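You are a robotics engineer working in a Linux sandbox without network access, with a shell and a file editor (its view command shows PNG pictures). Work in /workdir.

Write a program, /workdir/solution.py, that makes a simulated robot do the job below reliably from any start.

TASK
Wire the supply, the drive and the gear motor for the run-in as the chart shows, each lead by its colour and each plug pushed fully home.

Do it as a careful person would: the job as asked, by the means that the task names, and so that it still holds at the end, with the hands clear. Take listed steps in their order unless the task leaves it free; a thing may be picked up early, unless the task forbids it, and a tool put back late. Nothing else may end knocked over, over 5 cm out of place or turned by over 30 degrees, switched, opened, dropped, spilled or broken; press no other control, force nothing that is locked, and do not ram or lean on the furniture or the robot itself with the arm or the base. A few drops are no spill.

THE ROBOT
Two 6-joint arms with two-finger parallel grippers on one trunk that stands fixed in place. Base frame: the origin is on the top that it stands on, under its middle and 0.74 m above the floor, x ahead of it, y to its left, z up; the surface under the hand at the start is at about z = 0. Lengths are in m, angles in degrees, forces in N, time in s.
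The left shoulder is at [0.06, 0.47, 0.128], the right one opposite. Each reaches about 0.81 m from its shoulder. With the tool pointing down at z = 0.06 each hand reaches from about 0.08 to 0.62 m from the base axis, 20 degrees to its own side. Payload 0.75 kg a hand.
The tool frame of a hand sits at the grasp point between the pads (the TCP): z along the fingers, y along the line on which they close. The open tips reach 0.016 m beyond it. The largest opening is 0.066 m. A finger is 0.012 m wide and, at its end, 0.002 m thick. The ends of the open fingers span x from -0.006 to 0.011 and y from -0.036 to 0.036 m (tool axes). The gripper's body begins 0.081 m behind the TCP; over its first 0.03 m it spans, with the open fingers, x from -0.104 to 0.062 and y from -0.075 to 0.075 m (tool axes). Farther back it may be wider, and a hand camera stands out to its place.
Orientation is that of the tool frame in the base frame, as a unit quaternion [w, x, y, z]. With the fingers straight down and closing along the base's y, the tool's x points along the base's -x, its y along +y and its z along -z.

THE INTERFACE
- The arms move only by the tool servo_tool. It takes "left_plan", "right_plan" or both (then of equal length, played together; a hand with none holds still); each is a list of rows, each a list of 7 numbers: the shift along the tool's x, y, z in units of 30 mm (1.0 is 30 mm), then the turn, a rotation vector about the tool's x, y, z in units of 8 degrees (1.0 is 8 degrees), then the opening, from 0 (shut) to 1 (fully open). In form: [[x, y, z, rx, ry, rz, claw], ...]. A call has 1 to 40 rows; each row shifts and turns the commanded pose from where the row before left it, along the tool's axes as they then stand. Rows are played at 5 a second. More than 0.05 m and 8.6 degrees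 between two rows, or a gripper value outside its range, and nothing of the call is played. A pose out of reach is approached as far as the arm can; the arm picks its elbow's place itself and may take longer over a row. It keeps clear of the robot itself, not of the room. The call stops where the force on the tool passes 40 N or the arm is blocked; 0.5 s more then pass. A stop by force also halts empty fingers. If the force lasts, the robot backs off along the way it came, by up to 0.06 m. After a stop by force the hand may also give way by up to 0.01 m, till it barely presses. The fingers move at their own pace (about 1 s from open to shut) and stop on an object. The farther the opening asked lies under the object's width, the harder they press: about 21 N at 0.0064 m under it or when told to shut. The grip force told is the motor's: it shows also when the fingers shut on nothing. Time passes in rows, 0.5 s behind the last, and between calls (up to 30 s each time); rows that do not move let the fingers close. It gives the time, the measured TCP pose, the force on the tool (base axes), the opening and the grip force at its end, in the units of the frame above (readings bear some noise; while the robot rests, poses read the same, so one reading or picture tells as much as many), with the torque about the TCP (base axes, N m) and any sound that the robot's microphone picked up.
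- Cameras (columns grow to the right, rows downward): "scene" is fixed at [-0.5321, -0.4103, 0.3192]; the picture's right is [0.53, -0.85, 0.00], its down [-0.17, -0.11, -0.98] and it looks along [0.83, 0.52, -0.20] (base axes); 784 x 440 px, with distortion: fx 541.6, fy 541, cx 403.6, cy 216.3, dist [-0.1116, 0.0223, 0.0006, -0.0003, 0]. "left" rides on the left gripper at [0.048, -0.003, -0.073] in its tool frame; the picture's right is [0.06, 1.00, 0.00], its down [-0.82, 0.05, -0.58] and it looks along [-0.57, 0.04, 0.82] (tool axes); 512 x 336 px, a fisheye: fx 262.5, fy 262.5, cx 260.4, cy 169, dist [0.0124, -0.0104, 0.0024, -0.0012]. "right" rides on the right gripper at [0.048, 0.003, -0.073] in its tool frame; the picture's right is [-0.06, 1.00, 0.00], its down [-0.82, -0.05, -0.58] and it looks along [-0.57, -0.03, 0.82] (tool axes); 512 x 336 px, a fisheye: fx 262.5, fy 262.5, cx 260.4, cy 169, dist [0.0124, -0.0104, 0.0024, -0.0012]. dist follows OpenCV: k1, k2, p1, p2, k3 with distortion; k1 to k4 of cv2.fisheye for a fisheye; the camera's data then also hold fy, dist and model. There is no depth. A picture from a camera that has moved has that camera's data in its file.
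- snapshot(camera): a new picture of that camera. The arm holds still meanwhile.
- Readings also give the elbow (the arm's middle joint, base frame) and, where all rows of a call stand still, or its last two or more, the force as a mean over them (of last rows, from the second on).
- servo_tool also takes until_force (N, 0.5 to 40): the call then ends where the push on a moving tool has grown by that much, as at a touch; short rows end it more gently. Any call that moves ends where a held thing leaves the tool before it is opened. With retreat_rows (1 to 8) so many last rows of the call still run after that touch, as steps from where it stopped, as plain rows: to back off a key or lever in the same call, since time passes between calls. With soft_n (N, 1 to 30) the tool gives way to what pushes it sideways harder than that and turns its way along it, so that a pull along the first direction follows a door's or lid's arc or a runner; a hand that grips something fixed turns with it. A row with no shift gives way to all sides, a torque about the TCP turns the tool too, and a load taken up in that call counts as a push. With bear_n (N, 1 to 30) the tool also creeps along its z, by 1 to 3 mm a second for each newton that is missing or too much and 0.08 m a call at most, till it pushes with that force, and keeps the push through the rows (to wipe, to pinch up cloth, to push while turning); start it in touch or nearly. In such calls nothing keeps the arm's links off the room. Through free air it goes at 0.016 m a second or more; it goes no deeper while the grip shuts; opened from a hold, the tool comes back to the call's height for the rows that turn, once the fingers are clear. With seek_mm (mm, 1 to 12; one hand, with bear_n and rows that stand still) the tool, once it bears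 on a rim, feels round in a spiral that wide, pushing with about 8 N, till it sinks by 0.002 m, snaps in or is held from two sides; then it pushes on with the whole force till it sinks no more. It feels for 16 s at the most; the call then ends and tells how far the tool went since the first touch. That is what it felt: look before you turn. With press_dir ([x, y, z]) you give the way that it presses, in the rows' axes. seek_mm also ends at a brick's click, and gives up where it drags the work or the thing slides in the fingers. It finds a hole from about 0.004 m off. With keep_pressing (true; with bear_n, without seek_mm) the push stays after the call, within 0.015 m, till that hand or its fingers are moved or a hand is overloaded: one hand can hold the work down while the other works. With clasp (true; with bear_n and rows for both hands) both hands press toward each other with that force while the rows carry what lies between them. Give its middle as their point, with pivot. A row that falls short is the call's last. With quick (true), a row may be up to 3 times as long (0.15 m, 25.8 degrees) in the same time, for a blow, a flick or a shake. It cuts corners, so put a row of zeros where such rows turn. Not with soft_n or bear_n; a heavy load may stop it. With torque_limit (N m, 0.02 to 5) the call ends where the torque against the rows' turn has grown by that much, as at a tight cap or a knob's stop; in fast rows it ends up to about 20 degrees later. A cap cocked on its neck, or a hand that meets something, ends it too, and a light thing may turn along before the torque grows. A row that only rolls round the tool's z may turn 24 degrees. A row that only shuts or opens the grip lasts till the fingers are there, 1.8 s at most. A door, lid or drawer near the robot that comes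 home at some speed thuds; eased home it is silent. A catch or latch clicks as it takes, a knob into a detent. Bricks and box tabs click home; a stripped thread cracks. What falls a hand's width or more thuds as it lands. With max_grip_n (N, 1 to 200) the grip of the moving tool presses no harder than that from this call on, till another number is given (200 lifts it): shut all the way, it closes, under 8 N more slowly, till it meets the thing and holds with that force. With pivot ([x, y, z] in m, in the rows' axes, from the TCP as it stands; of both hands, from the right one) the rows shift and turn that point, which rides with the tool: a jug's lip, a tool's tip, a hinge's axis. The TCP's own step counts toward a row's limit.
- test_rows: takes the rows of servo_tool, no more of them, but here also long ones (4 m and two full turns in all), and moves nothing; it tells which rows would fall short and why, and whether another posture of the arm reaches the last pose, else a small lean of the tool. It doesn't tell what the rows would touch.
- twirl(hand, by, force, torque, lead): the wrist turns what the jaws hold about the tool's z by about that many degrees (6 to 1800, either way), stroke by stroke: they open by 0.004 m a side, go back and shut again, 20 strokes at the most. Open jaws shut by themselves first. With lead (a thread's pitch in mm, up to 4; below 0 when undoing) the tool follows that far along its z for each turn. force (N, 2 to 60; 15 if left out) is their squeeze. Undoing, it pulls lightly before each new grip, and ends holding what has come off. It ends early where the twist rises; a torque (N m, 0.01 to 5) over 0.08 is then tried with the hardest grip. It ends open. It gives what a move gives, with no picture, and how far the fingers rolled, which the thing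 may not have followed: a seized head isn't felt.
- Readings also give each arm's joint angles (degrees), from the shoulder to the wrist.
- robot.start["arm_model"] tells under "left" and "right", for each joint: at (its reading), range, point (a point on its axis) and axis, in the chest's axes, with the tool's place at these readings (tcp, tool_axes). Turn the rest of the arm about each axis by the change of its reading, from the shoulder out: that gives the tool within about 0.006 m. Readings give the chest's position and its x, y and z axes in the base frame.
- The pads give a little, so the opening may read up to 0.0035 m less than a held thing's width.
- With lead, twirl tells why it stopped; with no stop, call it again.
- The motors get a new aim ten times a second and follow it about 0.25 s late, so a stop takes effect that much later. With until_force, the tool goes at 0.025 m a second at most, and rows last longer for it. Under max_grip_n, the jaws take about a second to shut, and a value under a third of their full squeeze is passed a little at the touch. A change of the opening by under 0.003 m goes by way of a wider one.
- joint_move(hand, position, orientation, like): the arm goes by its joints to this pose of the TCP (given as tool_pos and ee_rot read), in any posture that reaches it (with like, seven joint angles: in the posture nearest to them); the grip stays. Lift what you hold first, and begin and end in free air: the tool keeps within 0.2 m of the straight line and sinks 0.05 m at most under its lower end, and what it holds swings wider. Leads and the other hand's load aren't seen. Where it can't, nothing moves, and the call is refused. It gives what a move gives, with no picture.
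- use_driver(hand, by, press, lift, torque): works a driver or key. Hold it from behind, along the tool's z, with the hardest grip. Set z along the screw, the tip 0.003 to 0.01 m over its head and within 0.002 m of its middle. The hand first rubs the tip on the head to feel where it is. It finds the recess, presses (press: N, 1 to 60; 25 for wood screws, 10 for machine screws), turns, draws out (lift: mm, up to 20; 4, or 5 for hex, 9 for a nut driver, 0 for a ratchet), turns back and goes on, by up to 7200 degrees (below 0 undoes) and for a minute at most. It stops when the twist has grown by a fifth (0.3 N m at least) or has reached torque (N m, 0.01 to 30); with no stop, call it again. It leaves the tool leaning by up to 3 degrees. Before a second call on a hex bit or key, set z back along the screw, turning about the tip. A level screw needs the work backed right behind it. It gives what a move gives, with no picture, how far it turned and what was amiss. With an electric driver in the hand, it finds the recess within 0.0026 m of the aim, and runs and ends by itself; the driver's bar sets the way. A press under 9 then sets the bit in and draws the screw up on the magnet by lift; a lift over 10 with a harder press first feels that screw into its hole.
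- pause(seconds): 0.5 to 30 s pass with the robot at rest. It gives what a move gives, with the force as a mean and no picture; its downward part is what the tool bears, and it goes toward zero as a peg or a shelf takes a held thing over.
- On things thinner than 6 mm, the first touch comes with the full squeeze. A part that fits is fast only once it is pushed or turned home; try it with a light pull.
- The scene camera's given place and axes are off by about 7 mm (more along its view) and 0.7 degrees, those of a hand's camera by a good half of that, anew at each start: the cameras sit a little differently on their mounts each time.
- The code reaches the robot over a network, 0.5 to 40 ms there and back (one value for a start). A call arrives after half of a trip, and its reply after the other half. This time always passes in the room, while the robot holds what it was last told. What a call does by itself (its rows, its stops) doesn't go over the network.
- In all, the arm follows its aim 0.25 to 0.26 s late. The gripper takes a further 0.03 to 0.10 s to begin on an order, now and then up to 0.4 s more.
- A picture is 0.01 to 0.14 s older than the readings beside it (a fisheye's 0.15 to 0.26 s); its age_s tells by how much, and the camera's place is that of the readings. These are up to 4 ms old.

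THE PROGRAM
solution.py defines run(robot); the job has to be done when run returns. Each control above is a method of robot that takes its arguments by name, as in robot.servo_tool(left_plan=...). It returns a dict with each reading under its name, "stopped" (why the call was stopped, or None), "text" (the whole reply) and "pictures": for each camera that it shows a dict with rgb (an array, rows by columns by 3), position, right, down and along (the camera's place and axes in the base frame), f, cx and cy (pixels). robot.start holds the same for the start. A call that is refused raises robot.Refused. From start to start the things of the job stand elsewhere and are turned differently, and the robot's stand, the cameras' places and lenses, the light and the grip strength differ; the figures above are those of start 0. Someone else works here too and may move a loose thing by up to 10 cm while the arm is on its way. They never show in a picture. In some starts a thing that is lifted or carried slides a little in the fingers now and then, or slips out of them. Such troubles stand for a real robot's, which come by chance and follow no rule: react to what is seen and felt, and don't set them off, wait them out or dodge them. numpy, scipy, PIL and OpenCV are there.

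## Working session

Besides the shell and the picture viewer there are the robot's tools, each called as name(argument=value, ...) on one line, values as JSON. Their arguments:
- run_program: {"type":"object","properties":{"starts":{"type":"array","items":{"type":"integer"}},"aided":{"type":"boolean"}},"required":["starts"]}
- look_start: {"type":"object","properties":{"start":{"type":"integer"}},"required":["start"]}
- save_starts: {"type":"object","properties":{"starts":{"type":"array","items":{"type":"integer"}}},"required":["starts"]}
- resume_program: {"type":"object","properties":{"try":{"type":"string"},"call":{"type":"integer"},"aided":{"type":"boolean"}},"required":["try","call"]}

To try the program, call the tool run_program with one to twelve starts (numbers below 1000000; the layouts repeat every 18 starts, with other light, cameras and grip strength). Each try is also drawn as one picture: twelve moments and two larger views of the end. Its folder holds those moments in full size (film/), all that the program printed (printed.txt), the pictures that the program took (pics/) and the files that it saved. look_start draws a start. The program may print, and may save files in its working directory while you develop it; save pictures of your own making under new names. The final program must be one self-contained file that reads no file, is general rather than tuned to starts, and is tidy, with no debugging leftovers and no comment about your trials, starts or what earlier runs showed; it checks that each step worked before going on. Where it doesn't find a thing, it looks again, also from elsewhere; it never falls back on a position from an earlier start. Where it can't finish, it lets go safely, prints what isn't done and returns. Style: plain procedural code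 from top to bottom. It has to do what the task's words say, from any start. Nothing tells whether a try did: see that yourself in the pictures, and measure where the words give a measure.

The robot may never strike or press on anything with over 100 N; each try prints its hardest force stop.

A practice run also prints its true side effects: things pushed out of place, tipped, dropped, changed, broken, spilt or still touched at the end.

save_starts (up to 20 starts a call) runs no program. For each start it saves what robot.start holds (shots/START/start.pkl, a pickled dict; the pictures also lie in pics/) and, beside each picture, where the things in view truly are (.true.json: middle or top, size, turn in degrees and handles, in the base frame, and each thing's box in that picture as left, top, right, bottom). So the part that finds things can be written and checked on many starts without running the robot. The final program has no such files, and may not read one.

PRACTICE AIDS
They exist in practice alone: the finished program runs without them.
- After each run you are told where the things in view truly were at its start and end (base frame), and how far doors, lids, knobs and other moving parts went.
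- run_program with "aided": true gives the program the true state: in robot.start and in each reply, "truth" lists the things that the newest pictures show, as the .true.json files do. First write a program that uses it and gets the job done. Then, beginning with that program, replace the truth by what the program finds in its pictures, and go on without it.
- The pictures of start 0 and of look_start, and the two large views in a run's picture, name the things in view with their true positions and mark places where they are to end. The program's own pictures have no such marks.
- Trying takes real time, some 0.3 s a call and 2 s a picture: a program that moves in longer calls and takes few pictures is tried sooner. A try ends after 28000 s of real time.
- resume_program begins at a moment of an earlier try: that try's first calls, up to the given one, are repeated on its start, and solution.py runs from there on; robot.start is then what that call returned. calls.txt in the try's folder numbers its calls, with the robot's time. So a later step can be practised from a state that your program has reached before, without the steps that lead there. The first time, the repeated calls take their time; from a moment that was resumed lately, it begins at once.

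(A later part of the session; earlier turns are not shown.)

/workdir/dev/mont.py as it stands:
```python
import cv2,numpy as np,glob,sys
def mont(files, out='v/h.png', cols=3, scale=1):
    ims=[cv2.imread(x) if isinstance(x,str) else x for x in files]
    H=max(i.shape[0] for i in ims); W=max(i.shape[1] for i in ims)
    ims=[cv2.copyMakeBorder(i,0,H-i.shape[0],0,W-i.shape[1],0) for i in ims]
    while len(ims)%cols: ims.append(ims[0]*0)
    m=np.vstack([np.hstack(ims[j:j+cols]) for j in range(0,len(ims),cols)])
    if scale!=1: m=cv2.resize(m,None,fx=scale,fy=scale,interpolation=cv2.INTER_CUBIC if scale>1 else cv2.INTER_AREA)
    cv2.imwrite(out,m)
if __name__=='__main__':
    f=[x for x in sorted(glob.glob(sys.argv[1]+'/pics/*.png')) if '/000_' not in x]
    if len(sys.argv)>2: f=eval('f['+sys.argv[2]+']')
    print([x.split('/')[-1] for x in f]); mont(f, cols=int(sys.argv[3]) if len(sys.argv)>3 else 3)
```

```bash
cd /workdir; cat src/i_pick.py src/j_insert.py src/k_run.py
```

```text
# ---------------------------------------------------------------- choosing a grip

def on_bench(pose, cable):
    """The pose, raised or lowered so that the fingertips stand just above the bench as they hold."""
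    width, gap = (2 * CABLE_RADIUS, -0.0005) if cable else (0.018, 0.001)
    lowest = min(apply(pose, FINGERTIPS + [0, side * width / 2, 0])[:, 2].min() for side in (1, -1))
    up = [0, 0, 1] - pose[1][:, 1] * pose[1][2, 1]
    return moved(pose, up / up[2] * (gap - lowest))


def grip_pose(grip):
    """The tool's pose with its pads on both sides of the grip's spot."""
    axes = grip["spot"][1] @ rot_z(grip["swing"]) @ rot_x(grip["roll"]) @ tool_axes(0, grip["pitch"])
    return on_bench((grip["spot"][0] - axes @ PAD, axes), grip["cable"])


def backed_off(pose, distance):
    return moved(pose, -distance * pose[1][:, 2])


def held_pose(pose, grip, opening=None):
    """Where in the tool's frame a lying plug comes to sit as the fingers shut on it at this pose.

    The square plug may stay caught by its edges, as the opening then tells.
    """
    plug, across = grip["plug"], pose[1][:, 1]
    flat = unit(across * [1, 1, 0])
    middle = middle_of(plug) - flat * (across @ (middle_of(plug) - pose[0])) / (across @ flat)
    along = np.cross(flat, [0, 0, 1])
    held = middle + along * BODY_LENGTH / 2, np.c_[along, across, np.cross(along, across)]
    if grip["colour"] == "green":
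        askew = roll_of(plug) - roll_of(held)
        held = rolled(held, askew if opening is None else np.copysign(np.interp(opening, *EDGE_GRIPS), askew))
    return compose(invert(pose), held)


def grips_on(job, colour, plug, spot, cable, swings, pitches, rolls):
    """Ways to take hold of a spot, each with a cost for being askew, crowded or tried in vain before."""
    width = 0.002 if cable else plug[0][2]
    for swing in swings:
        frame = spot[0], rot_z(heading_of(spot) + swing)
        crowd = [crowding(job, colour, apply(frame, [[x, side * (width + y), 0] for x in (-0.006, 0, 0.006) for y in reach]))
                 for reach in ((-width, 0.002, 0.005), (0.007, 0.01)) for side in (1, -1)]
        askew = abs(wrap(2 * swing)) / 2
        opening = 2 * width + (0.009 if max(crowd) > 0.1 else 0.016) + 0.0003 * askew
        for hand, pitch, roll in itertools.product(HANDS, pitches, rolls):
            grip = {"hand": hand, "colour": colour, "plug": plug, "spot": spot, "cable": cable, "opening": opening,
                    "swing": swing, "pitch": pitch, "roll": roll, "socket": None}
            place, axes = grip_pose(grip)
            again = sum(0.7 + 2.0 * (np.trace(axes.T @ failed[1]) > 2.95) for failed in job["failed"]
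                        if np.linalg.norm(failed[0] - place) < 0.012)
            grip["cost"] = (8 * max(crowd[:2]) + max(crowd) + again + askew / 15 + abs(pitch - pitches[0]) / 20 + (roll / 15) ** 2
                            + (colour == "green") * (2.0 if cable else abs(roll) / 15)
                            + max(0, np.linalg.norm(place - apply(job[hand]["footing"], shoulder(hand))) - 0.45) / 0.1)
            yield grip


def within_reach(job, grip, pose, margin=0.004):
    """Joint angles for gripping at this pose if the hand can come in along its fingers, else None."""
    q = feasible(job, grip["hand"], pose, grip["opening"], margin)
    above = None if q is None else feasible(job, grip["hand"], backed_off(pose, APPROACH), grip["opening"], 2 * margin)
    return q if above is not None and abs(above - q).max() < 60 else None


def socket_for(job, colour, plug):
    """The left end of a lead goes to its left socket, so that the cable makes no loop."""
    names = sorted(open_sockets(job, colour), key=lambda name: SOCKETS[name][1])
    others = [middle_of(other) for other, _ in job["lying"][colour][:2] if other is not plug]
    outward = middle_of(plug) - others[0] if others else plug[1][:, 0]
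    return names[-1 if outward[1] > 0 else 0]


def serves_socket(job, grip, name):
    """Whether the hand can take the plug with this grip and bring it home without winding up its cable."""
    hand, pose = grip["hand"], grip_pose(grip)
    q = within_reach(job, grip, pose)
    tipped_up = shifted(held_pose(pose, grip), np.array([0, 0, 0, 0, -2.0, 0]))
    entry = None if q is None else entry_for(job, hand, grip["colour"], name, tipped_up)
    return entry is not None and abs(wound_heading(job, hand, q) - wound_heading(job, hand, entry[1])) < 165


def body_grips(job, colour, plug, swings, pitches, rolls):
    return list(grips_on(job, colour, plug, (middle_of(plug), plug[1]), False, swings, pitches, rolls))


def free_plugs(job, colour):
    return [plug for plug, _ in job["lying"][colour][:len(open_sockets(job, colour))]]


def plugging_grip(job, colour):
    """The best grip that takes a plug of this lead straight to its socket, or None.

    An end that can go in without dragging the other one along is taken first.
    """
    grips, plugs = [], free_plugs(job, colour)
    for plug in plugs:
        name = socket_for(job, colour, plug)
        drag = sum(max(0, np.linalg.norm(other[0] - socket_place(name)) - 0.32) for other in plugs if other is not plug)
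        grips += [(grip["cost"] + drag / 0.05, dict(grip, socket=name)) for grip in
                  body_grips(job, colour, plug, (0, 10, -10), PITCHES, (0, 5, -5, 11, -11, 18, -18)) if grip["cost"] < 4.5]
    grips.sort(key=lambda pair: pair[0])
    return next((grip for _, grip in grips if serves_socket(job, grip, grip["socket"])), None)


def shifting_grip(job, colour):
    """The best grip, on a plug or on the cable near it, for laying that plug in a better place; or None."""
    grips, spots = [], cable_spots(job, colour)
    swings, rolls = (0, 180, 20, -20, 160, -160, 38, -38, 142, -142), (0, 10, -10, 20, -20, 28, -28)
    for plug in free_plugs(job, colour):
        grips += body_grips(job, colour, plug, swings, (10, -5, 25, 38), rolls[:5])
        for spot, score in spots:
            apart = np.linalg.norm(spot[0] - apply(plug, [-BODY_LENGTH - RELIEF_LENGTH, 0, 0]))
            if 0.008 < apart < 0.14:
                grips += [dict(grip, cost=grip["cost"] + 2 - score + apart / 0.03)
                          for grip in grips_on(job, colour, plug, spot, True, swings, (0, 15, 30), rolls)]
    grips.sort(key=lambda grip: grip["cost"])
    reachable = (grip for grip in grips if within_reach(job, grip, grip_pose(grip)) is not None)
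    return next((grip for grip in itertools.islice(reachable, 15) if resting_pose(job, grip) is not None), None)


def resting_pose(job, grip):
    """The tool's pose for laying the gripped end down in the open, where a hand can take it to its socket; or None."""
    colour, hand, pose = grip["colour"], grip["hand"], grip_pose(grip)
    name = socket_for(job, colour, grip["plug"])
    start = joints_for(job, hand, pose)
    plug = grip["plug"][0], rot_z(wrap(2 * grip["swing"]) / 2) @ grip["plug"][1]
    plug = on_edge(plug, 0) if grip["cable"] else plug
    anchors = [socket_place(other) - [0.06, 0, 0] for other in job["chart"][colour] if other in job["plugged"]]
    options = []
    for x, y, heading in itertools.product((-0.1, -0.12, -0.14, -0.16), np.arange(-0.3, 0.31, 0.03), range(-90, 91, 30)):
        target = lying(np.array([x, y]) + rot_z(heading)[:2, 0] * BODY_LENGTH / 2, heading, LYING_HEIGHT)
        way = np.linalg.norm(middle_of(target) - middle_of(plug))
        if way > 0.025 and all(np.linalg.norm(apply(target, [-0.06, 0, 0]) - anchor) < 0.24 for anchor in anchors):
            options.append((way / 0.08 + abs(wrap(heading - heading_of(grip["plug"]))) / 50 + abs(heading) / 150 + abs(x + 0.115) / 0.05
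                            + abs(y - SOCKETS[name][1]) / 0.25 + 12 * crowding(job, colour, apply(target, ROOM_POINTS)), target))
    for _, target in sorted(options, key=lambda option: option[0])[:80]:
        rest = on_bench(compose(compose(target, invert(plug)), pose), grip["cable"])
        q = within_reach(job, grip, rest)
        if (q is not None and abs(wound_heading(job, hand, q) - wound_heading(job, hand, start)) < 150
                and any(serves_socket(job, again, name) for again in body_grips(job, colour, target, (0,), PITCHES, (0,)))):
            return rest
    return None


# ---------------------------------------------------------------- picking up and laying down

def find_again(job, grip, view):
    """The grip, set right by a close view; None if the lead is no longer there."""
    notice(job, view)
    if grip["cable"]:
        spots = [(None, spot) for spot, _ in cable_spots(job, grip["colour"])]
    else:
        spots = [(plug, (middle_of(plug), plug[1])) for plug, _ in job["lying"][grip["colour"]]]
    for plug, spot in sorted(spots, key=lambda pair: np.linalg.norm(pair[1][0] - grip["spot"][0])):
        turned = wrap(heading_of(spot) - heading_of(grip["spot"]))
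        turned = wrap(2 * turned) / 2 if grip["cable"] else turned
        if np.linalg.norm(spot[0] - grip["spot"][0]) < 0.012 and max(abs(turned), abs(roll_of(spot) - roll_of(grip["spot"]))) < 15:
            return dict(grip, plug=plug or grip["plug"], spot=(spot[0], rot_z(turned) @ grip["spot"][1]))
    return None


def take_hold(job, grip):
    """Come down on the spot and shut the fingers; gives the grip as taken, or None where nothing is rightly held."""
    hand, colour = grip["hand"], grip["colour"]
    work_with(job, hand)
    job["failed"].append(grip_pose(grip))
    if not go(job, hand, joints_for(job, hand, backed_off(grip_pose(grip), APPROACH)), 0.044, 0.01):
        note("no way to the grip")
        return None
    grip = find_again(job, grip, look(job, hand))
    if grip is None or within_reach(job, grip, grip_pose(grip), 0.001) is None:
        note("not there" if grip is None else "no longer in reach")
        return None
    if not slide(job, hand, backed_off(grip_pose(grip), 0.024), grip["opening"] + 0.004):
        return None
    if not grip["cable"]:
        view = look(job, hand)
        plug, share = fit_lying(view, camera_of(job, view), colour, grip["plug"])
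        note("close fit", round(share, 2), ((plug[0] - grip["plug"][0]) * 1000).round(1), round(heading_of(plug) - heading_of(grip["plug"]), 1))
        if share > 0.4:
            plug = on_edge(plug, roll_of(grip["plug"]))
            grip = dict(grip, plug=plug, spot=(middle_of(plug), plug[1]))
    pose = grip_pose(grip)
    if slide(job, hand, backed_off(pose, 0.006), grip["opening"]) and slide(job, hand, pose, learn=0.0):
        send(job, hand, [], 0.0, rest=5)
        note("shut", job[hand]["opening"], ((tool(job, hand)[0] - pose[0]) * 1000).round(1))
        if holds(job, grip):
            return grip
    let_go(job, hand, grip["opening"])
    return None


def holds(job, grip):
    squarely = grip["socket"] and not (grip["colour"] == "green" and abs(grip["roll"]) > 5)
    low, high = (0.0008, 0.008) if grip["cable"] else (0.012, 0.0175 if squarely else 0.022)
    return low < job[grip["hand"]]["opening"] < high


def let_go(job, hand, opening):
    """Ease off, open the fingers and draw them away."""
    if job[hand]["unsure"]:
        take_over(job, hand, 0.0)
    follow(job, hand, [job[hand]["q"]], learn=0.0)
    send(job, hand, [], opening, rest=4)
    draw_back(job, hand)


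def draw_back(job, hand):
    place, axes = tool(job, hand)
    for way in (-axes[:, 2], np.array([0, 0, 1.0]), unit([-1, 0, 2])):
        pose = place + way * max(0.045, (CARRY_HEIGHT - place[2]) / way[2]), axes
        if feasible(job, hand, pose, job[hand]["opening"], 0.002) is not None:
            return slide(job, hand, pose)
    return False


def lay_down(job, grip, pose):
    hand = grip["hand"]
    if go(job, hand, joints_for(job, hand, backed_off(pose, APPROACH)), margin=0.008):
        slide(job, hand, moved(pose, [0, 0, 0.001]), learn=0.0)
    let_go(job, hand, grip["opening"] + 0.004)


FINGERTIPS = np.array([[-0.002, 0.0, 0.0152], [0.0085, 0.0, 0.0162]])
PAD = np.array([0.003, 0.0, 0.0105])
PITCHES = (19, 27, 14)
EDGE_GRIPS = ((0.0153, 0.0162, 0.0173, 0.0191, 0.0203, 0.0208), (0, 5, 10, 20, 30, 40))
APPROACH = 0.06
CARRY_HEIGHT = 0.085
ROOM_POINTS = np.array([[x, y, 0] for x in np.arange(-0.04, 0.011, 0.005) for y in np.arange(-0.018, 0.019, 0.004)])


# ---------------------------------------------------------------- plugging in

def sharp_camera(job, view):
    """The camera's pose, set right by the discs that the view shows."""
    discs = disc_edges(view, camera_of(job, view), 8)
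    if not discs:
        return camera_of(job, view)

    def residual(x):
        misses = disc_misses(view, camera_of(job, dict(view, q=view["q"] + x)), discs)
        return (misses + job[view["hand"]]["errors"][17]) / EDGE_NOISE

    return camera_of(job, dict(view, q=view["q"] + least_squares(residual, np.zeros(6), np.zeros(6), np.full(6, 0.1))))


def aim_pose(colour, name, held, roll, gap):
    """The tool's pose that has the held plug square before a socket, the pin's tip this far from the face."""
    return compose((socket_place(name) - [gap + PIN_LENGTH[colour], 0, 0], rot_x(roll)), invert(held))


def entry_for(job, hand, colour, name, held, margin=0.0015):
    """A roll of the held plug at which the hand can bring it home, with the joint angles there; or None."""
    for roll in (0,) if colour == "green" else (0, 10, -10, 20, -20, 30, -30, 40, -40):
        before = aim_pose(colour, name, held, roll, STAND_OFF)
        poses = aim_pose(colour, name, held, roll, -PIN_LENGTH[colour]), before, moved(before, [0, 0, 0.03])
        joints = [feasible(job, hand, pose, 0.024, margin) for pose in poses]
        if all(q is not None for q in joints) and np.ptp(joints, axis=0).max() < 40:
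            return roll, joints[0]
    return None


def beside_disc(view, camera, name):
    """The view without the socket's disc, against which a plug of the same colour has no outline."""
    rim = project(view, apply(invert(camera), disc_rim(name, radius=DISC_RADIUS + 0.0015)))
    return dict(view, open=cv2.fillPoly(view["open"].copy(), [np.round(rim).astype(np.int32)], 0))


def see_held(job, grip, held, touching):
    """The plug's pose in the hand, if it is made out, and how far the tip's true place is off the arm's reading.

    The plug is taken to sit as before unless it fits clearly better tilted, or slid away.
    """
    hand, colour = grip["hand"], grip["colour"]
    view = look(job, hand)
    camera = sharp_camera(job, view)
    view = beside_disc(view, camera, grip["socket"])
    true_tool = compose(camera, invert(camera_in_tool(job[hand])))
    fits, rise, roll = [], 0.0012 if touching else 0.0004, 2.0 if colour == "green" else 0.1
    for doubt, spread, reaches in ((0.0, [0.002, 0.0004, rise, roll, 0.4, 1], (6, 3, 3)),
                                   (0.1, [0.002, 0.0004, rise, roll, 5, 1], (7, 4, 3)),
                                   (0.2, [0.005, 0.0005, 0.002, 3 * roll, 12, 3], (14, 8, 4, 3))):
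        plug, share = fit_plug(view, colour, camera, compose(true_tool, held), spread, reaches, touching)
        fits.append((share - doubt, compose(invert(true_tool), plug)))
        note("   held", round(share, 2), *show_held(fits[-1][1]))
        if share > 0.85:
            break
    share, held = max(fits, key=lambda fit: fit[0])
    tip = apply(held, [PIN_LENGTH[colour], 0, 0])
    note("   tip", ((apply(true_tool, tip) - socket_place(grip["socket"])) * 1000).round(1), "off", ((apply(tool(job, hand), tip) - apply(true_tool, tip)) * 1000).round(1))
    return (held if share > 0.25 and holds(job, grip) else None), apply(tool(job, hand), tip) - apply(true_tool, tip)


def line_up(job, hand, pose, tip):
    """Creep up to a pose until the tip is in line with its place there."""
    for back in (0.003, 0.001, 0.0, 0.0, 0.0):
        if not follow(job, hand, [job[hand]["q"] + nudge_for(job, hand, moved(pose, [-back, 0, 0]), tip)], learn=0.35):
            return
        miss = apply(tool(job, hand), tip) - apply(pose, tip)
        if back < 0.002 and np.linalg.norm(miss[1:]) < 0.0004:
            return


def push_home(job, hand, pose, tip):
    """Push the tip in from its pose at the face for as long as it advances; gives its depth and if it snapped home."""
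    already, depths, lean, command = len(job["heard"]), [-0.01, -0.002], np.zeros(3), 0.002
    while command < 0.045:
        free = slide(job, hand, moved(pose, lean + [command, 0, 0]), learn=0.0)
        depth = (apply(tool(job, hand), tip) - apply(pose, tip))[0]
        note("   push", round(command * 1000), ((apply(tool(job, hand), tip) - apply(pose, tip)) * 1000).round(1), job[hand]["force"], (lean * 1000).round(1))
        if "snap" in job["heard"][already:]:
            if free:
                slide(job, hand, moved(pose, lean / 2 + [max(command + 0.003, depth + SEATING_LEAD), 0, 0]), learn=0.0)
                note("   seat", ((apply(tool(job, hand), tip) - apply(pose, tip)) * 1000).round(1), job[hand]["force"])
            return depth, True
        on_face = depth < 0.0035 and depth - depths[-1] < 0.0006 and command - depth > 0.004
        jammed = depth < 0.007 and depth - depths[-2] < 0.0007
        if not free or on_face or jammed or job[hand]["force"][0] < -28:
            break
        if depth > 0.0025:
            lean -= (apply(tool(job, hand), PAD) - apply(pose, PAD)) * [0, 0.7, 0.7]
        depths.append(depth)
        command += 0.004 if depth > 0.0035 else 0.003
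    return depth, False


def plug_in(job, grip, held):
    """Carry the held plug to its socket and push it home; True if it snapped in."""
    hand, colour, name = grip["hand"], grip["colour"], grip["socket"]
    entry = entry_for(job, hand, colour, name, held)
    if entry is None:
        return False
    roll = entry[0]
    job[hand]["load"] = [np.r_[apply(held, [x, 0, 0]), radius] for x, radius in ((0.008, 0.005), (-0.007, 0.008), (-0.03, 0.008))]
    arrived = go(job, hand, joints_for(job, hand, moved(aim_pose(colour, name, held, roll, STAND_OFF), [0, 0, 0.03])), margin=0.008)
    job[hand]["load"] = []
    checkpoint(job, grip=grip, held=held)
    for offset in SEARCH if arrived else ():
        if not (holds(job, grip) and slide(job, hand, aim_pose(colour, name, held, roll, STAND_OFF))):
            break
        held, off = see_held(job, grip, held, False)
        if held is None or entry_for(job, hand, colour, name, held, -0.002) is None:
            note("   lost, or no room to push")
            break
        tip = apply(held, [PIN_LENGTH[colour], 0, 0])
        pose = moved(aim_pose(colour, name, held, roll, 0), off + np.r_[0, offset])
        slide(job, hand, moved(pose, [-0.009, 0, 0]))
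        line_up(job, hand, moved(pose, [-0.002, 0, 0]), tip)
        depth, snapped = push_home(job, hand, pose, tip)
        if snapped:
            return True
        held = see_held(job, grip, held, depth < 0.003)[0] or held
    return False


def is_home(job, view, colour, name):
    """Whether a view shows a plug in this socket with its body up against the face."""
    camera = sharp_camera(job, view)
    plug, share = fit_plug(beside_disc(view, camera, name), colour, camera, (socket_place(name), np.eye(3)),
                           [0.003, 0.0005, 0.0002, 3, 1, 2], (7, 4, 3))
    note("   home?", name, round(share, 2), ((plug[0] - socket_place(name)) * 1000).round(1), turn_of(plug[1]).round(1))
    return share > 0.3 and plug[0][0] > -0.004


STAND_OFF = 0.028
SEATING_LEAD = 0.015
SEARCH = 0.0013 * np.array([(0, 0), (0, 0), (0, 1), (0, -1), (1, 0), (-1, 0)])


# ---------------------------------------------------------------- the job

def put_back(job, grip):
    """Lay a plug that did not go in back on the bench."""
    hand = grip["hand"]
    place, axes = tool(job, hand)
    slide(job, hand, (np.r_[min(place[0], -0.055), place[1:]], axes), learn=0.0)
    if job[hand]["opening"] < 0.001:
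        let_go(job, hand, grip["opening"])
    else:
        draw_back(job, hand)
        lay_down(job, grip, resting_pose(job, grip) or grip_pose(grip))


def work_on(job, colour):
    """Take one step with a lead: plug one end in, or lay it where it can be taken.  True if a plug went home."""
    grip = plugging_grip(job, colour) or shifting_grip(job, colour)
    if grip is None:
        note("no grip for", colour)
        forget(job, colour)
        return False
    note("GRIP", *show_grip(grip))
    others = [middle_of(plug) for plug in free_plugs(job, colour) if plug is not grip["plug"]]
    grip = take_hold(job, grip)
    if grip is None:
        return False
    hand, name = grip["hand"], grip["socket"]
    held = held_pose(tool(job, hand), grip, job[hand]["opening"])
    draw_back(job, hand)
    if name is None:
        rest = resting_pose(job, grip) or grip_pose(grip)
        note("lay down at", rest[0], tool_angles(rest[1]))
        lay_down(job, grip, rest)
    elif plug_in(job, grip, held):
        job["plugged"].append(name)
        let_go(job, hand, 0.026)
        is_home(job, look(job, hand), colour, name)
    else:
        put_back(job, grip)
    forget(job, colour)
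    job["near"] = others[0] if others and name in job["plugged"] else tool(job, hand)[0]
    return name in job["plugged"]


def urgency(job, colour):
    """A begun lead comes first, then the one nearest the faces, where the plugged leads will hang."""
    plugs = free_plugs(job, colour)
    nearest = max([middle_of(plug)[0] for plug in plugs], default=-0.1)
    return 2 * (len(open_sockets(job, colour)) == 1) + nearest / 0.1 - 0.6 * job["setbacks"][colour]


def wire_up(job):
    while True:
        colours = [colour for colour in COLOURS if open_sockets(job, colour) and job["setbacks"][colour] < MOST_SETBACKS]
        if not colours:
            return
        colour = max(colours, key=lambda each: urgency(job, each))
        checkpoint(job)
        note("== LEAD", colour, job["plugged"], job["setbacks"])
        survey(job, colour, job["near"])
        if not work_on(job, colour):
            job["setbacks"][colour] += 1


def run(robot):
    job = new_job(robot)
    if get_ready(job):
        wire_up(job)
    for hand in HANDS:
        park(job, hand)
    for colour in COLOURS:
        for name in open_sockets(job, colour):
            print(f"Not done: the {colour} lead is not plugged into {name}.")


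MOST_SETBACKS = 6
```

```bash
cd /workdir; grep -v "^checkpoint" runs/021_start1/printed.txt | grep -v "   push" | cut -c1-200 | head -230
```

```text
[36] == LEAD green [] {'red': 0, 'black': 0, 'orange': 0, 'green': 0}
[36] GRIP right green motor ENCODER body [-0.082 -0.293] -98 swing/pitch/roll 0 27 5 open 0.031 cost 0.8
[40] close fit 0.85 [ 0.8 -0.4  0. ] 1.2
[43] shut 0.0148 [ 1.1 -0.4  0.6]
[47]    held 0.86 [ 10.   -0.2 -19.8] [-0.3 27.  -0.7]
[47]    tip [-27.7  -0.5   1.1] off [ 0.1 -0.2 -0.3]
   !! call 55 None [('heard', 'snap')]
   !! call 56 stopped in row 4 (right hand): the force on the tool passed its limit at 40 N (the readings are from after the stop); the commanded pose is now the measured one []
[56]    seat [14.9 -0.2 -3.3] [ 5.2  1.9 -5.9]
[60]    home? motor ENCODER 0.7 [-0.7 -0.3  0.2] [ 0.5 -0.5 -1.7]
[60] == LEAD green ['motor ENCODER'] {'red': 0, 'black': 0, 'orange': 0, 'green': 0}
[63] survey left -0.11 0.06 0 [(array([-0.037,  0.021]), 65, np.float64(1.0))]
[63] GRIP left green ENCODER body [-0.037  0.021] 65 swing/pitch/roll 0 19 -11 open 0.024 cost 2.3
[67] close fit 0.95 [0.  0.7 0. ] 0.5
[70] shut 0.015 [-2.4 -1.2  0.2]
[78] == LEAD green ['motor ENCODER'] {'red': 0, 'black': 0, 'orange': 0, 'green': 1}
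[80] survey left -0.11 0.06 0 [(array([-0.034,  0.02 ]), 65, np.float64(1.0))]
[80] GRIP left green None body [-0.034  0.02 ] 65 swing/pitch/roll -20 10 -10 open 0.037 cost 4.0
[84] close fit 0.98 [0.2 0.4 0. ] 1.8
[87] shut 0.0149 [-0.3  0.6 -1. ]
[88] lay down at [-0.0328  0.0228  0.0197] [ 45.4259   9.8466 -10.1511]
[93] == LEAD green ['motor ENCODER'] {'red': 0, 'black': 0, 'orange': 0, 'green': 2}
[95] survey left -0.11 0.06 0 [(array([-0.031,  0.021]), 60, np.float64(0.98))]
[95] GRIP left green None body [-0.031  0.021] 60 swing/pitch/roll 0 10 -20 open 0.031 cost 5.4
[99] close fit 0.95 [ 1.  -0.3  0. ] -0.7
[102] shut 0.0171 [-0.5  0.2  0.7]
[103] lay down at [-0.0332  0.0247  0.0205] [ 60.8446   9.3913 -20.2836]
[108] == LEAD black ['motor ENCODER'] {'red': 0, 'black': 0, 'orange': 0, 'green': 3}
[108] GRIP left black 0 V body [-0.05   0.179] 89 swing/pitch/roll -10 19 -5 open 0.034 cost 0.8
[112] close fit 0.99 [ 0.2 -0.1  0. ] -0.1
[115] shut 0.0139 [-0.1 -0.2  0.7]
[119]    held 0.7 [ 11.4   0.3 -17.4] [ 1.1 19.   0.4]
[119]    held 0.59 [ 11.9   0.4 -16.9] [ 1.2 16.   0.4]
[119]    held 0.72 [ 11.6   0.4 -16.2] [ 1.2 16.7  0.4]
[119]    tip [-28.7   0.8  -0.6] off [ 0.1  0.3 -0.2]
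   !! call 131 None [('heard', 'snap')]
[132]    seat [13.  -0.4 -0.8] [-21.5  16.9  10.7]
[136]    home? 0 V 0.76 [-0.4 -0.1  0.1] [ 0.  -0.2  0.4]
[136] == LEAD black ['motor ENCODER', '0 V'] {'red': 0, 'black': 0, 'orange': 0, 'green': 3}
[139] survey right -0.11 0.21 0 [(array([-0.056, -0.091]), -66, np.float64(1.0))]
[139] GRIP right black - body [-0.056 -0.091] -66 swing/pitch/roll 0 19 5 open 0.031 cost 0.1
[143] close fit 0.93 [-0.2 -0.3  0. ] 0.1
[146] shut 0.0141 [-4.6 -1.2 -1.3]
[150]    held 0.86 [ 11.7  -0.5 -15.6] [-1.6 19.5 -0.5]
[150]    tip [-27.9  -1.1  -0.4] off [ 0.1 -0.1 -0.2]
   !! call 161 None [('heard', 'snap')]
[162]    seat [13.1  0.  -0.6] [-13.3 -12.1   7.9]
[166]    home? - 0.92 [-0.1 -0.1  0.1] [-0.4 -0.3  0. ]
[166] == LEAD green ['motor ENCODER', '0 V', '-'] {'red': 0, 'black': 0, 'orange': 0, 'green': 3}
[166] GRIP right green None cable [-0.054 -0.018] 50 swing/pitch/roll 180 0 10 open 0.020 cost 4.1
[168] not there
[168] == LEAD green ['motor ENCODER', '0 V', '-'] {'red': 0, 'black': 0, 'orange': 0, 'green': 4}
[168] GRIP right green None cable [-0.08  -0.024] 80 swing/pitch/roll 0 0 0 open 0.020 cost 4.4
[170] not there
[170] == LEAD orange ['motor ENCODER', '0 V', '-'] {'red': 0, 'black': 0, 'orange': 0, 'green': 5}
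[170] GRIP right orange motor POWER body [-0.105 -0.227] -91 swing/pitch/roll 0 19 0 open 0.031 cost 0.5
[174] close fit 1.0 [-0. -0.  0.] -0.1
[177] shut 0.0137 [ 0.3 -0.9  0. ]
[181]    held 0.98 [ 10.5  -0.3 -16. ] [-0.9 19.3 -0.3]
[181]    tip [-27.3  -2.5   0.8] off [ 0.5 -0.7 -0.4]
   !! call 191 None [('heard', 'snap')]
[192]    seat [ 9.   0.7 -1.9] [-32.4 -13.5  16. ]
[196]    home? motor POWER 1.0 [-0.2 -0.   0.1] [ 0.4 -0.2 -0.1]
[196] == LEAD orange ['motor ENCODER', '0 V', '-', 'motor POWER'] {'red': 0, 'black': 0, 'orange': 0, 'green': 5}
[199] survey left -0.11 0.06 0 [(array([-0.105,  0.084]), 84, np.float64(0.96))]
[199] GRIP left orange MOTOR body [-0.105  0.084] 84 swing/pitch/roll 0 19 0 open 0.031 cost 0.4
[203] close fit 0.89 [ 0.  -0.4  0. ] 0.0
[206] shut 0.0139 [-0.5  1.5 -1.2]
[210]    held 0.94 [  9.9   0.2 -14.6] [ 0.8 19.2  0.3]
[210]    tip [-25.6  -1.1   0.7] off [-0.5  0.  -0.2]
[220]    held 0.78 [  9.5   0.4 -13. ] [ 1.  19.1  0.3]
[220]    held 0.74 [ 10.3   0.4 -11.1] [ 0.9 12.8  0.3]
[220]    held 0.76 [ 10.3   0.3 -10.7] [ 0.7 12.2  0.2]
[220]    tip [0.4 0.  1.1] off [-0.1  0.5 -0.6]
[222]    held 0.94 [  9.4   0.2 -13.7] [ 0.7 19.6  0.2]
[222]    tip [-25.3  -0.8   0.8] off [-0.2  0.5 -0.4]
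[233]    held 0.8 [  9.    0.2 -12.1] [ 0.8 19.5  0.3]
[233]    held 0.79 [  9.3   0.2 -11.4] [ 0.6 17.4  0.2]
[233]    held 0.74 [  9.8   0.1 -10. ] [ 0.4 13.4  0.1]
[233]    tip [ 0.5 -0.1  1.8] off [ 0.3  0.6 -0.4]
[235]    held 0.9 [  9.    0.2 -12.9] [ 0.7 19.9  0.2]
[235]    tip [-26.5  -0.3   0. ] off [-0.3  0.2 -0.1]
[244]    held 0.75 [  9.6   0.4 -13.9] [ 0.9 19.8  0.3]
[244]    held 0.71 [ 10.6   0.3 -12.7] [ 0.7 14.5  0.2]
[244]    held 0.7 [ 10.4   0.3 -13.7] [ 0.6 16.8  0.2]
[244]    tip [-0.6 -2.4  2.7] off [-0.   0.4 -0.6]
[246]    held 0.92 [  9.5   0.2 -14.1] [ 0.6 20.   0.2]
[246]    tip [-25.1   0.1   1.4] off [ 0.   0.2 -0.4]
[254]    held 0.8 [  9.8   0.4 -14.9] [ 1.  19.8  0.3]
[254]    held 0.79 [ 10.9   0.4 -13.5] [ 0.8 13.8  0.3]
[254]    held 0.77 [ 10.7   0.4 -13.9] [ 0.9 15.   0.3]
[254]    tip [-0.5 -0.3 -1.4] off [ 0.1  0.7 -0.6]
[256]    held 0.96 [  9.8   0.2 -14.5] [ 0.8 19.6  0.3]
[256]    tip [-27.3  -1.2   1.4] off [-0.3  0.3 -0.2]
[265]    held 0.78 [  9.4   0.3 -13.6] [ 0.8 19.5  0.3]
[265]    held 0.79 [ 10.3   0.2 -11.8] [ 0.6 13.5  0.2]
[265]    held 0.81 [ 10.4   0.3 -11.4] [ 0.7 12.4  0.2]
[265]    tip [0.2 0.1 0. ] off [-0.3  0.3 -0.4]
[267]    held 0.96 [  9.4   0.2 -13.8] [ 0.7 19.6  0.2]
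[267]    tip [-26.2  -1.9   2.8] off [-0.4  0.3 -0.3]
[274]    held 0.78 [  9.5   0.3 -13.8] [ 0.8 19.4  0.3]
[274]    held 0.74 [ 10.3   0.2 -12.2] [ 0.5 14.3  0.2]
[274]    held 0.79 [ 10.4   0.2 -12. ] [ 0.5 13.7  0.2]
[274]    tip [ 0.1 -1.9  0.2] off [ 0.1  0.4 -0.5]
[281] == LEAD orange ['motor ENCODER', '0 V', '-', 'motor POWER'] {'red': 0, 'black': 0, 'orange': 1, 'green': 5}
[283] survey left -0.11 0.06 0 [(array([-0.111,  0.026]), 57, np.float64(0.93))]
[283] GRIP left orange MOTOR body [-0.111  0.026] 57 swing/pitch/roll 0 19 0 open 0.024 cost 4.0
[287] close fit 0.9 [0.2 0.1 0. ] -0.0
[290] shut 0.0138 [ 0.5 -1.9  2.6]
[294]    held 0.91 [ 14.8  -0.2 -19.5] [-0.7 18.5 -0.2]
[294]    tip [-30.2  -3.6  -1.5] off [-0.   0.5 -1.2]
[305]    held 0.52 [ 14.2   0.7 -17.7] [ 1.7 18.5  0.5]
[305]    held 0.54 [ 12.8   1.2 -21.5] [ 3.  27.5  1.2]
[305]    held 0.53 [ 13.    1.1 -20.3] [ 2.7 25.6  1. ]
[305]    tip [0.7 0.5 2.8] off [ 0.1  0.5 -0.4]
[307]    held 0.87 [ 13.8   0.4 -18.7] [ 1.2 19.1  0.4]
[307]    tip [-28.8  -2.    2.6] off [-0.4  0.4 -0.5]
[316]    held 0.51 [ 14.6   1.  -19.4] [ 2.4 19.2  0.8]
[316]    held 0.55 [ 13.4   1.5 -22.4] [ 3.9 26.9  1.4]
[316]    held 0.54 [ 13.7   1.5 -22.3] [ 3.7 25.6  1.3]
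[316]    tip [0.3 0.5 1.2] off [-0.2  0.3 -0.5]
[318]    held 0.91 [ 14.2   0.5 -20.1] [ 1.5 19.7  0.5]
[318]    tip [-25.   -2.    0.7] off [-0.3  0.5  0.1]
[327]    held 0.54 [ 14.8   1.1 -20.1] [ 2.6 19.7  0.8]
[327]    held 0.54 [ 14.1   1.1 -21.7] [ 2.7 23.9  0.9]
[327]    held 0.54 [ 14.3   1.1 -21.2] [ 2.5 22.7  0.8]
[327]    tip [ 0.3 -0.2  2.4] off [ 0.1  0.5 -0.4]
[329]    held 0.89 [ 14.4   0.5 -20.6] [ 1.3 20.1  0.4]
[329]    tip [-27.6  -1.5   2.6] off [-0.3  0.3 -0.4]
[336]    held 0.54 [ 14.9   1.  -21.2] [ 2.3 20.1  0.8]
[336]    held 0.54 [ 14.8   0.9 -21.5] [ 2.3 21.3  0.7]
[336]    held 0.54 [ 14.4   1.2 -22.6] [ 2.7 23.4  0.9]
[336]    tip [ 0.2  0.6 -1.2] off [-0.2  0.4 -0.4]
[338]    held 0.88 [ 14.8   0.4 -21.2] [ 1.  20.1  0.3]
[338]    tip [-27.6  -2.1   2.9] off [-0.1  0.5 -0.6]
[345]    held 0.51 [ 14.2   0.9 -19.2] [ 2.  20.2  0.6]
[345]    held 0.53 [ 12.8   1.2 -22.9] [ 2.9 28.8  1.1]
[345]    held 0.57 [ 13.2   1.  -21.2] [ 2.3 25.3  0.8]
[345]    tip [0.7 1.  2. ] off [ 0.1  0.5 -0.3]
[347]    held 0.91 [ 13.9   0.4 -20. ] [ 1.  20.7  0.3]
[347]    tip [-28.9  -1.6   1.5] off [-0.3  0.4 -0.4]
[356]    held 0.56 [ 14.3   0.6 -19.7] [ 1.4 20.7  0.4]
[356]    held 0.55 [ 13.9   1.  -20.7] [ 2.4 23.2  0.8]
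[356]    held 0.57 [ 12.4   1.9 -25.1] [ 4.8 31.9  2. ]
[356]    tip [0.3 0.2 0.7] off [-0.3  0.4 -0.5]
[363] == LEAD orange ['motor ENCODER', '0 V', '-', 'motor POWER'] {'red': 0, 'black': 0, 'orange': 2, 'green': 5}
[365] survey left -0.11 0.06 0 [(array([-0.116,  0.001]), 33, np.float64(0.96))]
[365] GRIP left orange MOTOR body [-0.116  0.001] 33 swing/pitch/roll 0 19 0 open 0.031 cost 1.1
[369] close fit 1.0 [0.2 0.8 0. ] 0.2
[372] shut 0.0141 [ 0.9 -0.3 -1.5]
[376]    held 1.0 [ 10.7   0.2 -14.7] [ 0.4 19.3  0.1]
[376]    tip [-28.   -1.1   3.3] off [-0.2  0.2 -0.3]
   !! call 391 None [('heard', 'snap')]
[392]    seat [ 9.4 -0.2 -2. ] [-16.6  29.3   0.4]
[396]    home? MOTOR 0.98 [-0.8 -0.1  0.1] [-0.4 -0.2  0.3]
[396] == LEAD red ['motor ENCODER', '0 V', '-', 'motor POWER', 'MOTOR'] {'red': 0, 'black': 0, 'orange': 2, 'green': 5}
[396] GRIP left red + body [-0.125 -0.128] -83 swing/pitch/roll 0 19 0 open 0.031 cost 2.2
[400] close fit 1.0 [ 0.  -0.2  0. ] -0.2
[403] shut 0.0142 [ 1.  -2.7  3.8]
   !! call 405 None [('heard', 'pop')]
[407]    held 0.85 [  6.1   0.7 -18.5] [ 0.3 19.7  0.1]
[407]    tip [-29.3   0.2   2.3] off [-0.3  0.2 -0.4]
   !! call 420 None [('heard', 'snap')]
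[421]    seat [13.   0.1 -1.3] [-20.1  20.7   9.6]
[425]    home? + 1.0 [-0.4  0.4  0. ] [-0.5 -0.2  0.2]
[425] == LEAD red ['motor ENCODER', '0 V', '-', 'motor POWER', 'MOTOR', '+'] {'red': 0, 'black': 0, 'orange': 2, 'green': 5}
[427] survey left -0.14 0.25 -20 [(array([-0.154,  0.227]), 88, np.float64(1.0))]
[427] GRIP left red 24 V body [-0.154  0.227] 88 swing/pitch/roll 0 19 11 open 0.031 cost 0.5
[431] close fit 1.0 [ 0.  -0.1  0. ] 0.0
[434] shut 0.0148 [-1.1  0.4  0.5]
[438]    held 0.91 [ 10.4   0.3 -17.9] [ 0.5 18.9  0.1]
[438]    tip [-28.4   2.3  -0.7] off [-0.  -0.7 -0.5]
   !! call 449 None [('heard', 'snap')]
[450]    seat [14.9  1.1 -2.3] [-27.2  15.6  11.6]
[454]    home? 24 V 0.96 [-0.3 -0.1  0. ] [-0.  -0.1  0.8]
[454] == LEAD green ['motor ENCODER', '0 V', '-', 'motor POWER', 'MOTOR', '+', '24 V'] {'red': 0, 'black': 0, 'orange': 2, 'green': 5}
[454] GRIP right green ENCODER body [-0.107  0.04 ] 108 swing/pitch/roll 0 19 0 open 0.024 cost 2.4
[459] close fit 0.59 [0.7 1.  0. ] 0.4
[462] shut 0.0149 [ 1.5 -0.1  0.3]
   !! call 464 stopped in row 10 (right hand): the force on the tool passed its limit at 41 N (the readings are from after the stop); the commanded pose is now the measured one []
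   !! call 465 stopped in row 5 (right hand): the force on the tool passed its limit at 47 N (the readings are from after the stop); the commanded pose is now the measured one []
   !! call 467 stopped in row 6 (right hand): the force on the tool passed its limit at 40 N (the readings are from after the stop); the commanded pose is now the measured one []
   !! call 468 stopped in row 4 (right hand): the force on the tool passed its limit at 40 N (the readings are from after the stop); the commanded pose is now the measured one []
   !! call 469 stopped in row 4 (right hand): the force on the tool passed its limit at 45 N (the readings are from after the stop); the commanded pose is now the measured one []
Not done: the green lead is not plugged into ENCODER.
cpu 79 s, robot time 764.0, calls 473
```

```bash
cd /workdir; ls runs/021_start1 runs/021_start1/film; cat dev/hook.py; cat dev/lib.py; cat dev/build.sh
```

```text
runs/021_start1:
calls.txt
check108.pkl
check117.pkl
check135.pkl
check148.pkl
check165.pkl
check167.pkl
check169.pkl
check179.pkl
check195.pkl
check208.pkl
check281.pkl
check292.pkl
check35.pkl
check363.pkl
check374.pkl
check395.pkl
check405.pkl
check424.pkl
check436.pkl
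check45.pkl
check453.pkl
check465.pkl
check59.pkl
check78.pkl
check93.pkl
film
film.png
log.pkl
pics
printed.txt
solution.py

runs/021_start1/film:
00_0s.png
01_26s.png
02_60s.png
03_112s.png
04_149s.png
05_186s.png
06_239s.png
07_302s.png
08_376s.png
09_520s.png
10_643s.png
11_764s.png


# ---- dev only
import pickle, time, traceback
np.set_printoptions(precision=4, suppress=True, linewidth=200)
LOG = []
LAST = {}
class Proxy:
    def __init__(s, robot):
        s.r = robot; s.start = robot.start; s.Refused = robot.Refused; s.n = 0
    def __getattr__(s, name):
        f = getattr(s.r, name)
        def call(**kw):
            s.n += 1
            r = f(**kw)
            if r.get('truth'): LAST['truth'] = r['truth']
            if 'time' in r: LAST['time'] = r['time']
            if name != 'snapshot':
                LAST['reply'] = r
                if name != 'test_rows': LAST['moved'] = s.n
                LOG.append(('call', s.n, name, kw, {k: v for k, v in r.items() if k not in ('pictures', 'truth')}))
                odd = [k for k in r if 'reach' in k or 'sound' in k or 'hear' in k]
                if r.get('stopped') or odd: print('   !! call', s.n + LAST.get('n0', 0), r.get('stopped'), [(k, r[k]) for k in odd])
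            LAST['n'] = s.n
            return r
        return call
_look = look
import copy
def note(*a): print('[%s]' % (LAST.get('n', 0) + LAST.get('n0', 0)), *a)
def show_held(pose):
    pose = compose((np.zeros(3), tool_axes(0)), pose)
    return (pose[0] * 1000).round(1), Rotation.from_matrix(pose[1]).as_euler('ZYX', degrees=True).round(1)
def show_grip(g):
    return g['hand'], g['colour'], g['socket'], 'cable' if g['cable'] else 'body', g['spot'][0][:2].round(3), round(heading_of(g['spot'])), 'swing/pitch/roll', g['swing'], g['pitch'], g['roll'], 'open %.3f cost %.1f' % (g['opening'], g['cost'])
def state(job, full=False):
    st = {k: copy.deepcopy(v) for k, v in job.items() if k not in ('robot', 'views', 'map', *HANDS)}
    st['views'] = []
    if full: st['map'] = {c: m.astype(np.float32) for c, m in job['map'].items()}
    for h in HANDS: st[h] = {k: (bool(v) if k == 'fingers' else copy.deepcopy(v)) for k, v in job[h].items()}
    return st
def look(job, hand):
    LAST['truth'] = None
    v = _look(job, hand)
    v['n'] = LAST['n']
    LOG.append(('view', LAST['n'], v, state(job), LAST['truth']))
    LAST['job'] = job
    return v
def checkpoint(job, **extra):
    st = state(job, True); st.update(extra)
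    n = LAST['moved'] + LAST.get('n0', 0)
    pickle.dump(st, open('check%d.pkl' % n, 'wb')); print('checkpoint', n)
def restore(robot, run, n):
    job = pickle.load(open('/workdir/runs/%s/check%d.pkl' % (run, n), 'rb')); job['robot'] = robot; LAST['n0'] = n
    take_reading(job, robot.start)
    return job
def dump():
    out = [(e[0], e[1], {k: x for k, x in e[2].items() if k not in ('image', 'open')}, *e[3:]) if e[0] == 'view' else e for e in LOG]
    if 'job' in LAST: out.append(('end', LAST['n'], state(LAST['job'])))
    pickle.dump(out, open('log.pkl', 'wb'))
_run = run
def run(robot):
    t = time.process_time()
    try:
        _run(Proxy(robot))
    except Exception:
        print(traceback.format_exc()[-1500:])
    finally:
        dump(); print('cpu %.0f s, robot time %s, calls %s' % (time.process_time() - t, LAST.get('time'), LAST.get('n')))
import sys,pickle,time,glob,json
sys.path.insert(0,'/workdir/dev')
from mont import mont
exec(''.join(open(f).read() for f in sorted(glob.glob('/workdir/src/*.py'))))
note=print
np.set_printoptions(precision=3,suppress=True,linewidth=200)
def load(run):
    L=pickle.load(open(f'/workdir/runs/{run}/log.pkl','rb'))
    V=[]
    for e in L:
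        if e[0]=='view':
            v=e[2]; v['image']=v['rgb'].astype(np.float32); v['job']=e[3]; v['truth']=e[4]; V.append(v)
    job=L[-1][2] if L[-1][0]=='end' else None
    return job,V,[e for e in L if e[0]=='call']
def crop(v,c,w,h=None,size=500,gain=1.0):
    h=h or w; S=size/(2*w); o=np.array(c,float)-[w,h]
    im=cv2.warpAffine(np.clip(v['rgb'][...,::-1]*float(gain),0,255).astype(np.uint8),np.array([[S,0,-o[0]*S],[0,S,-o[1]*S]]),(size,int(size*h/w)),flags=cv2.INTER_CUBIC)
    def dots(P,col,r=1):
        for p in np.atleast_2d(P): cv2.circle(im,tuple(np.round((p-o)*S).astype(int).tolist()),r,col,-1)
    return im,dots
def label(im,t): cv2.putText(im,str(t),(5,20),0,0.6,(0,255,255),2); return im
def recal(job,V):
    """redo the start-up calibration on logged views"""
    job['bench']=job['rough bench'].copy(); job['views']=[]
    for h in HANDS: job[h]['errors']=np.zeros(18); job[h]['fingers']=None
    assume_bench(job,job['rough bench'])
    for h in HANDS:
        vs=[]
        for v in V:
            if v['hand']!=h: continue
            known=sum(len(w['discs']) for w in vs)>=6
            v['open']=finger_distance(job,v); v['discs']=disc_edges(v,camera_of(job,v),16 if known else 45); vs.append(v); job['views'].append(v)
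            if 2<len(vs)<9: job[h]['fingers']=finger_edges(job,vs)
            if len(vs)<9: calibrate(job)
        for v in vs: v['open']=finger_distance(job,v); v['discs']=disc_edges(v,camera_of(job,v),6)
        calibrate(job)
def wobbled(job,v,s=0.3):
    if not v['discs']: return np.zeros(6)
    return least_squares(lambda w: disc_misses(v,camera_of(job,dict(v,q=v['q']+w)),v['discs'])/0.4+job[v['hand']]['errors'][17]/0.4,np.zeros(6),np.zeros(6),np.full(6,s))
def aims(job0,C,hand):
    """commanded joint angles after each call, from a known command"""
    pose=forward(hand,job0[hand]['aim']); out=[]; job={h:{} for h in HANDS}
    for c in C:
        if c[2]=='servo_tool' and hand+'_plan' in c[3]:
            for r in c[3][hand+'_plan']: pose=compose(pose,(np.array(r[:3])*0.03,turn(np.array(r[3:6])*8)))
            take_reading(job,c[4]); out.append((c[1],inverse(hand,pose),job[hand]['q'].copy(),c[4]))
    return out
TOT={'red':0.054,'black':0.054,'orange':0.050,'green':0.053}
def draw_map(job,spots=False,S=1.5):
    im=np.full(MAP_GRID.shape[:2]+(3,),235.)
    BG={'red':(0,0,220),'black':(0,0,0),'orange':(0,140,255),'green':(0,160,0)}
    for c in COLOURS: a=job['map'][c][...,None]; im=im*(1-a)+a*BG[c]
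    im=cv2.resize(im[::-1,::-1].astype(np.uint8),None,fx=S,fy=S); H,W=im.shape[:2]
    P=lambda p:(int(W-1-(p[1]-MAP_GRID[0,0,1])/MAP_CELL*S),int(H-1-(p[0]-MAP_GRID[0,0,0])/MAP_CELL*S))
    for b in BOXES: cv2.rectangle(im,P(b[0]),P(b[1]),(150,150,150))
    for c in COLOURS:
        for p,s in job['lying'][c]: cv2.arrowedLine(im,P(middle_of(p)),P(apply(p,[0.02,0,0])),(255,0,255),1,tipLength=0.3); cv2.putText(im,'%s%d'%(c[0],s*100),P(apply(p,[0.02,0,0])),0,0.4,(255,0,0))
        if spots:
            for p,s in cable_spots(job,c): cv2.line(im,P(apply(p,[0,.005,0])),P(apply(p,[0,-.005,0])),(255,200,0))
    return im

def show_held(pose):
    pose = compose((np.zeros(3), tool_axes(0)), pose)
    return (pose[0] * 1000).round(1), Rotation.from_matrix(pose[1]).as_euler('ZYX', degrees=True).round(1)
def show_grip(g):
    return g['hand'], g['colour'], g['socket'], 'cable' if g['cable'] else 'body', g['spot'][0][:2].round(3), round(heading_of(g['spot'])), 'swing/pitch/roll', g['swing'], g['pitch'], g['roll'], 'open %.3f cost %.1f' % (g['opening'], g['cost'])
def at_truth(job,v,t,half=0.035,size=360,gain=1.2):
    p=apply(invert(camera_of(job,v)),apply(invert(bench_pose(job['bench'])),t['centre']))
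    return crop(v,project(v,p),half/np.linalg.norm(p)*v['f'],size=size,gain=gain)
#!/bin/bash
# usage: build.sh [experiment.py ...]   (dev build with logging hook)
cd /workdir; cat src/*.py "$@" dev/hook.py > solution.py; python3 -c "import ast;ast.parse(open('solution.py').read())" && wc -l solution.py
```

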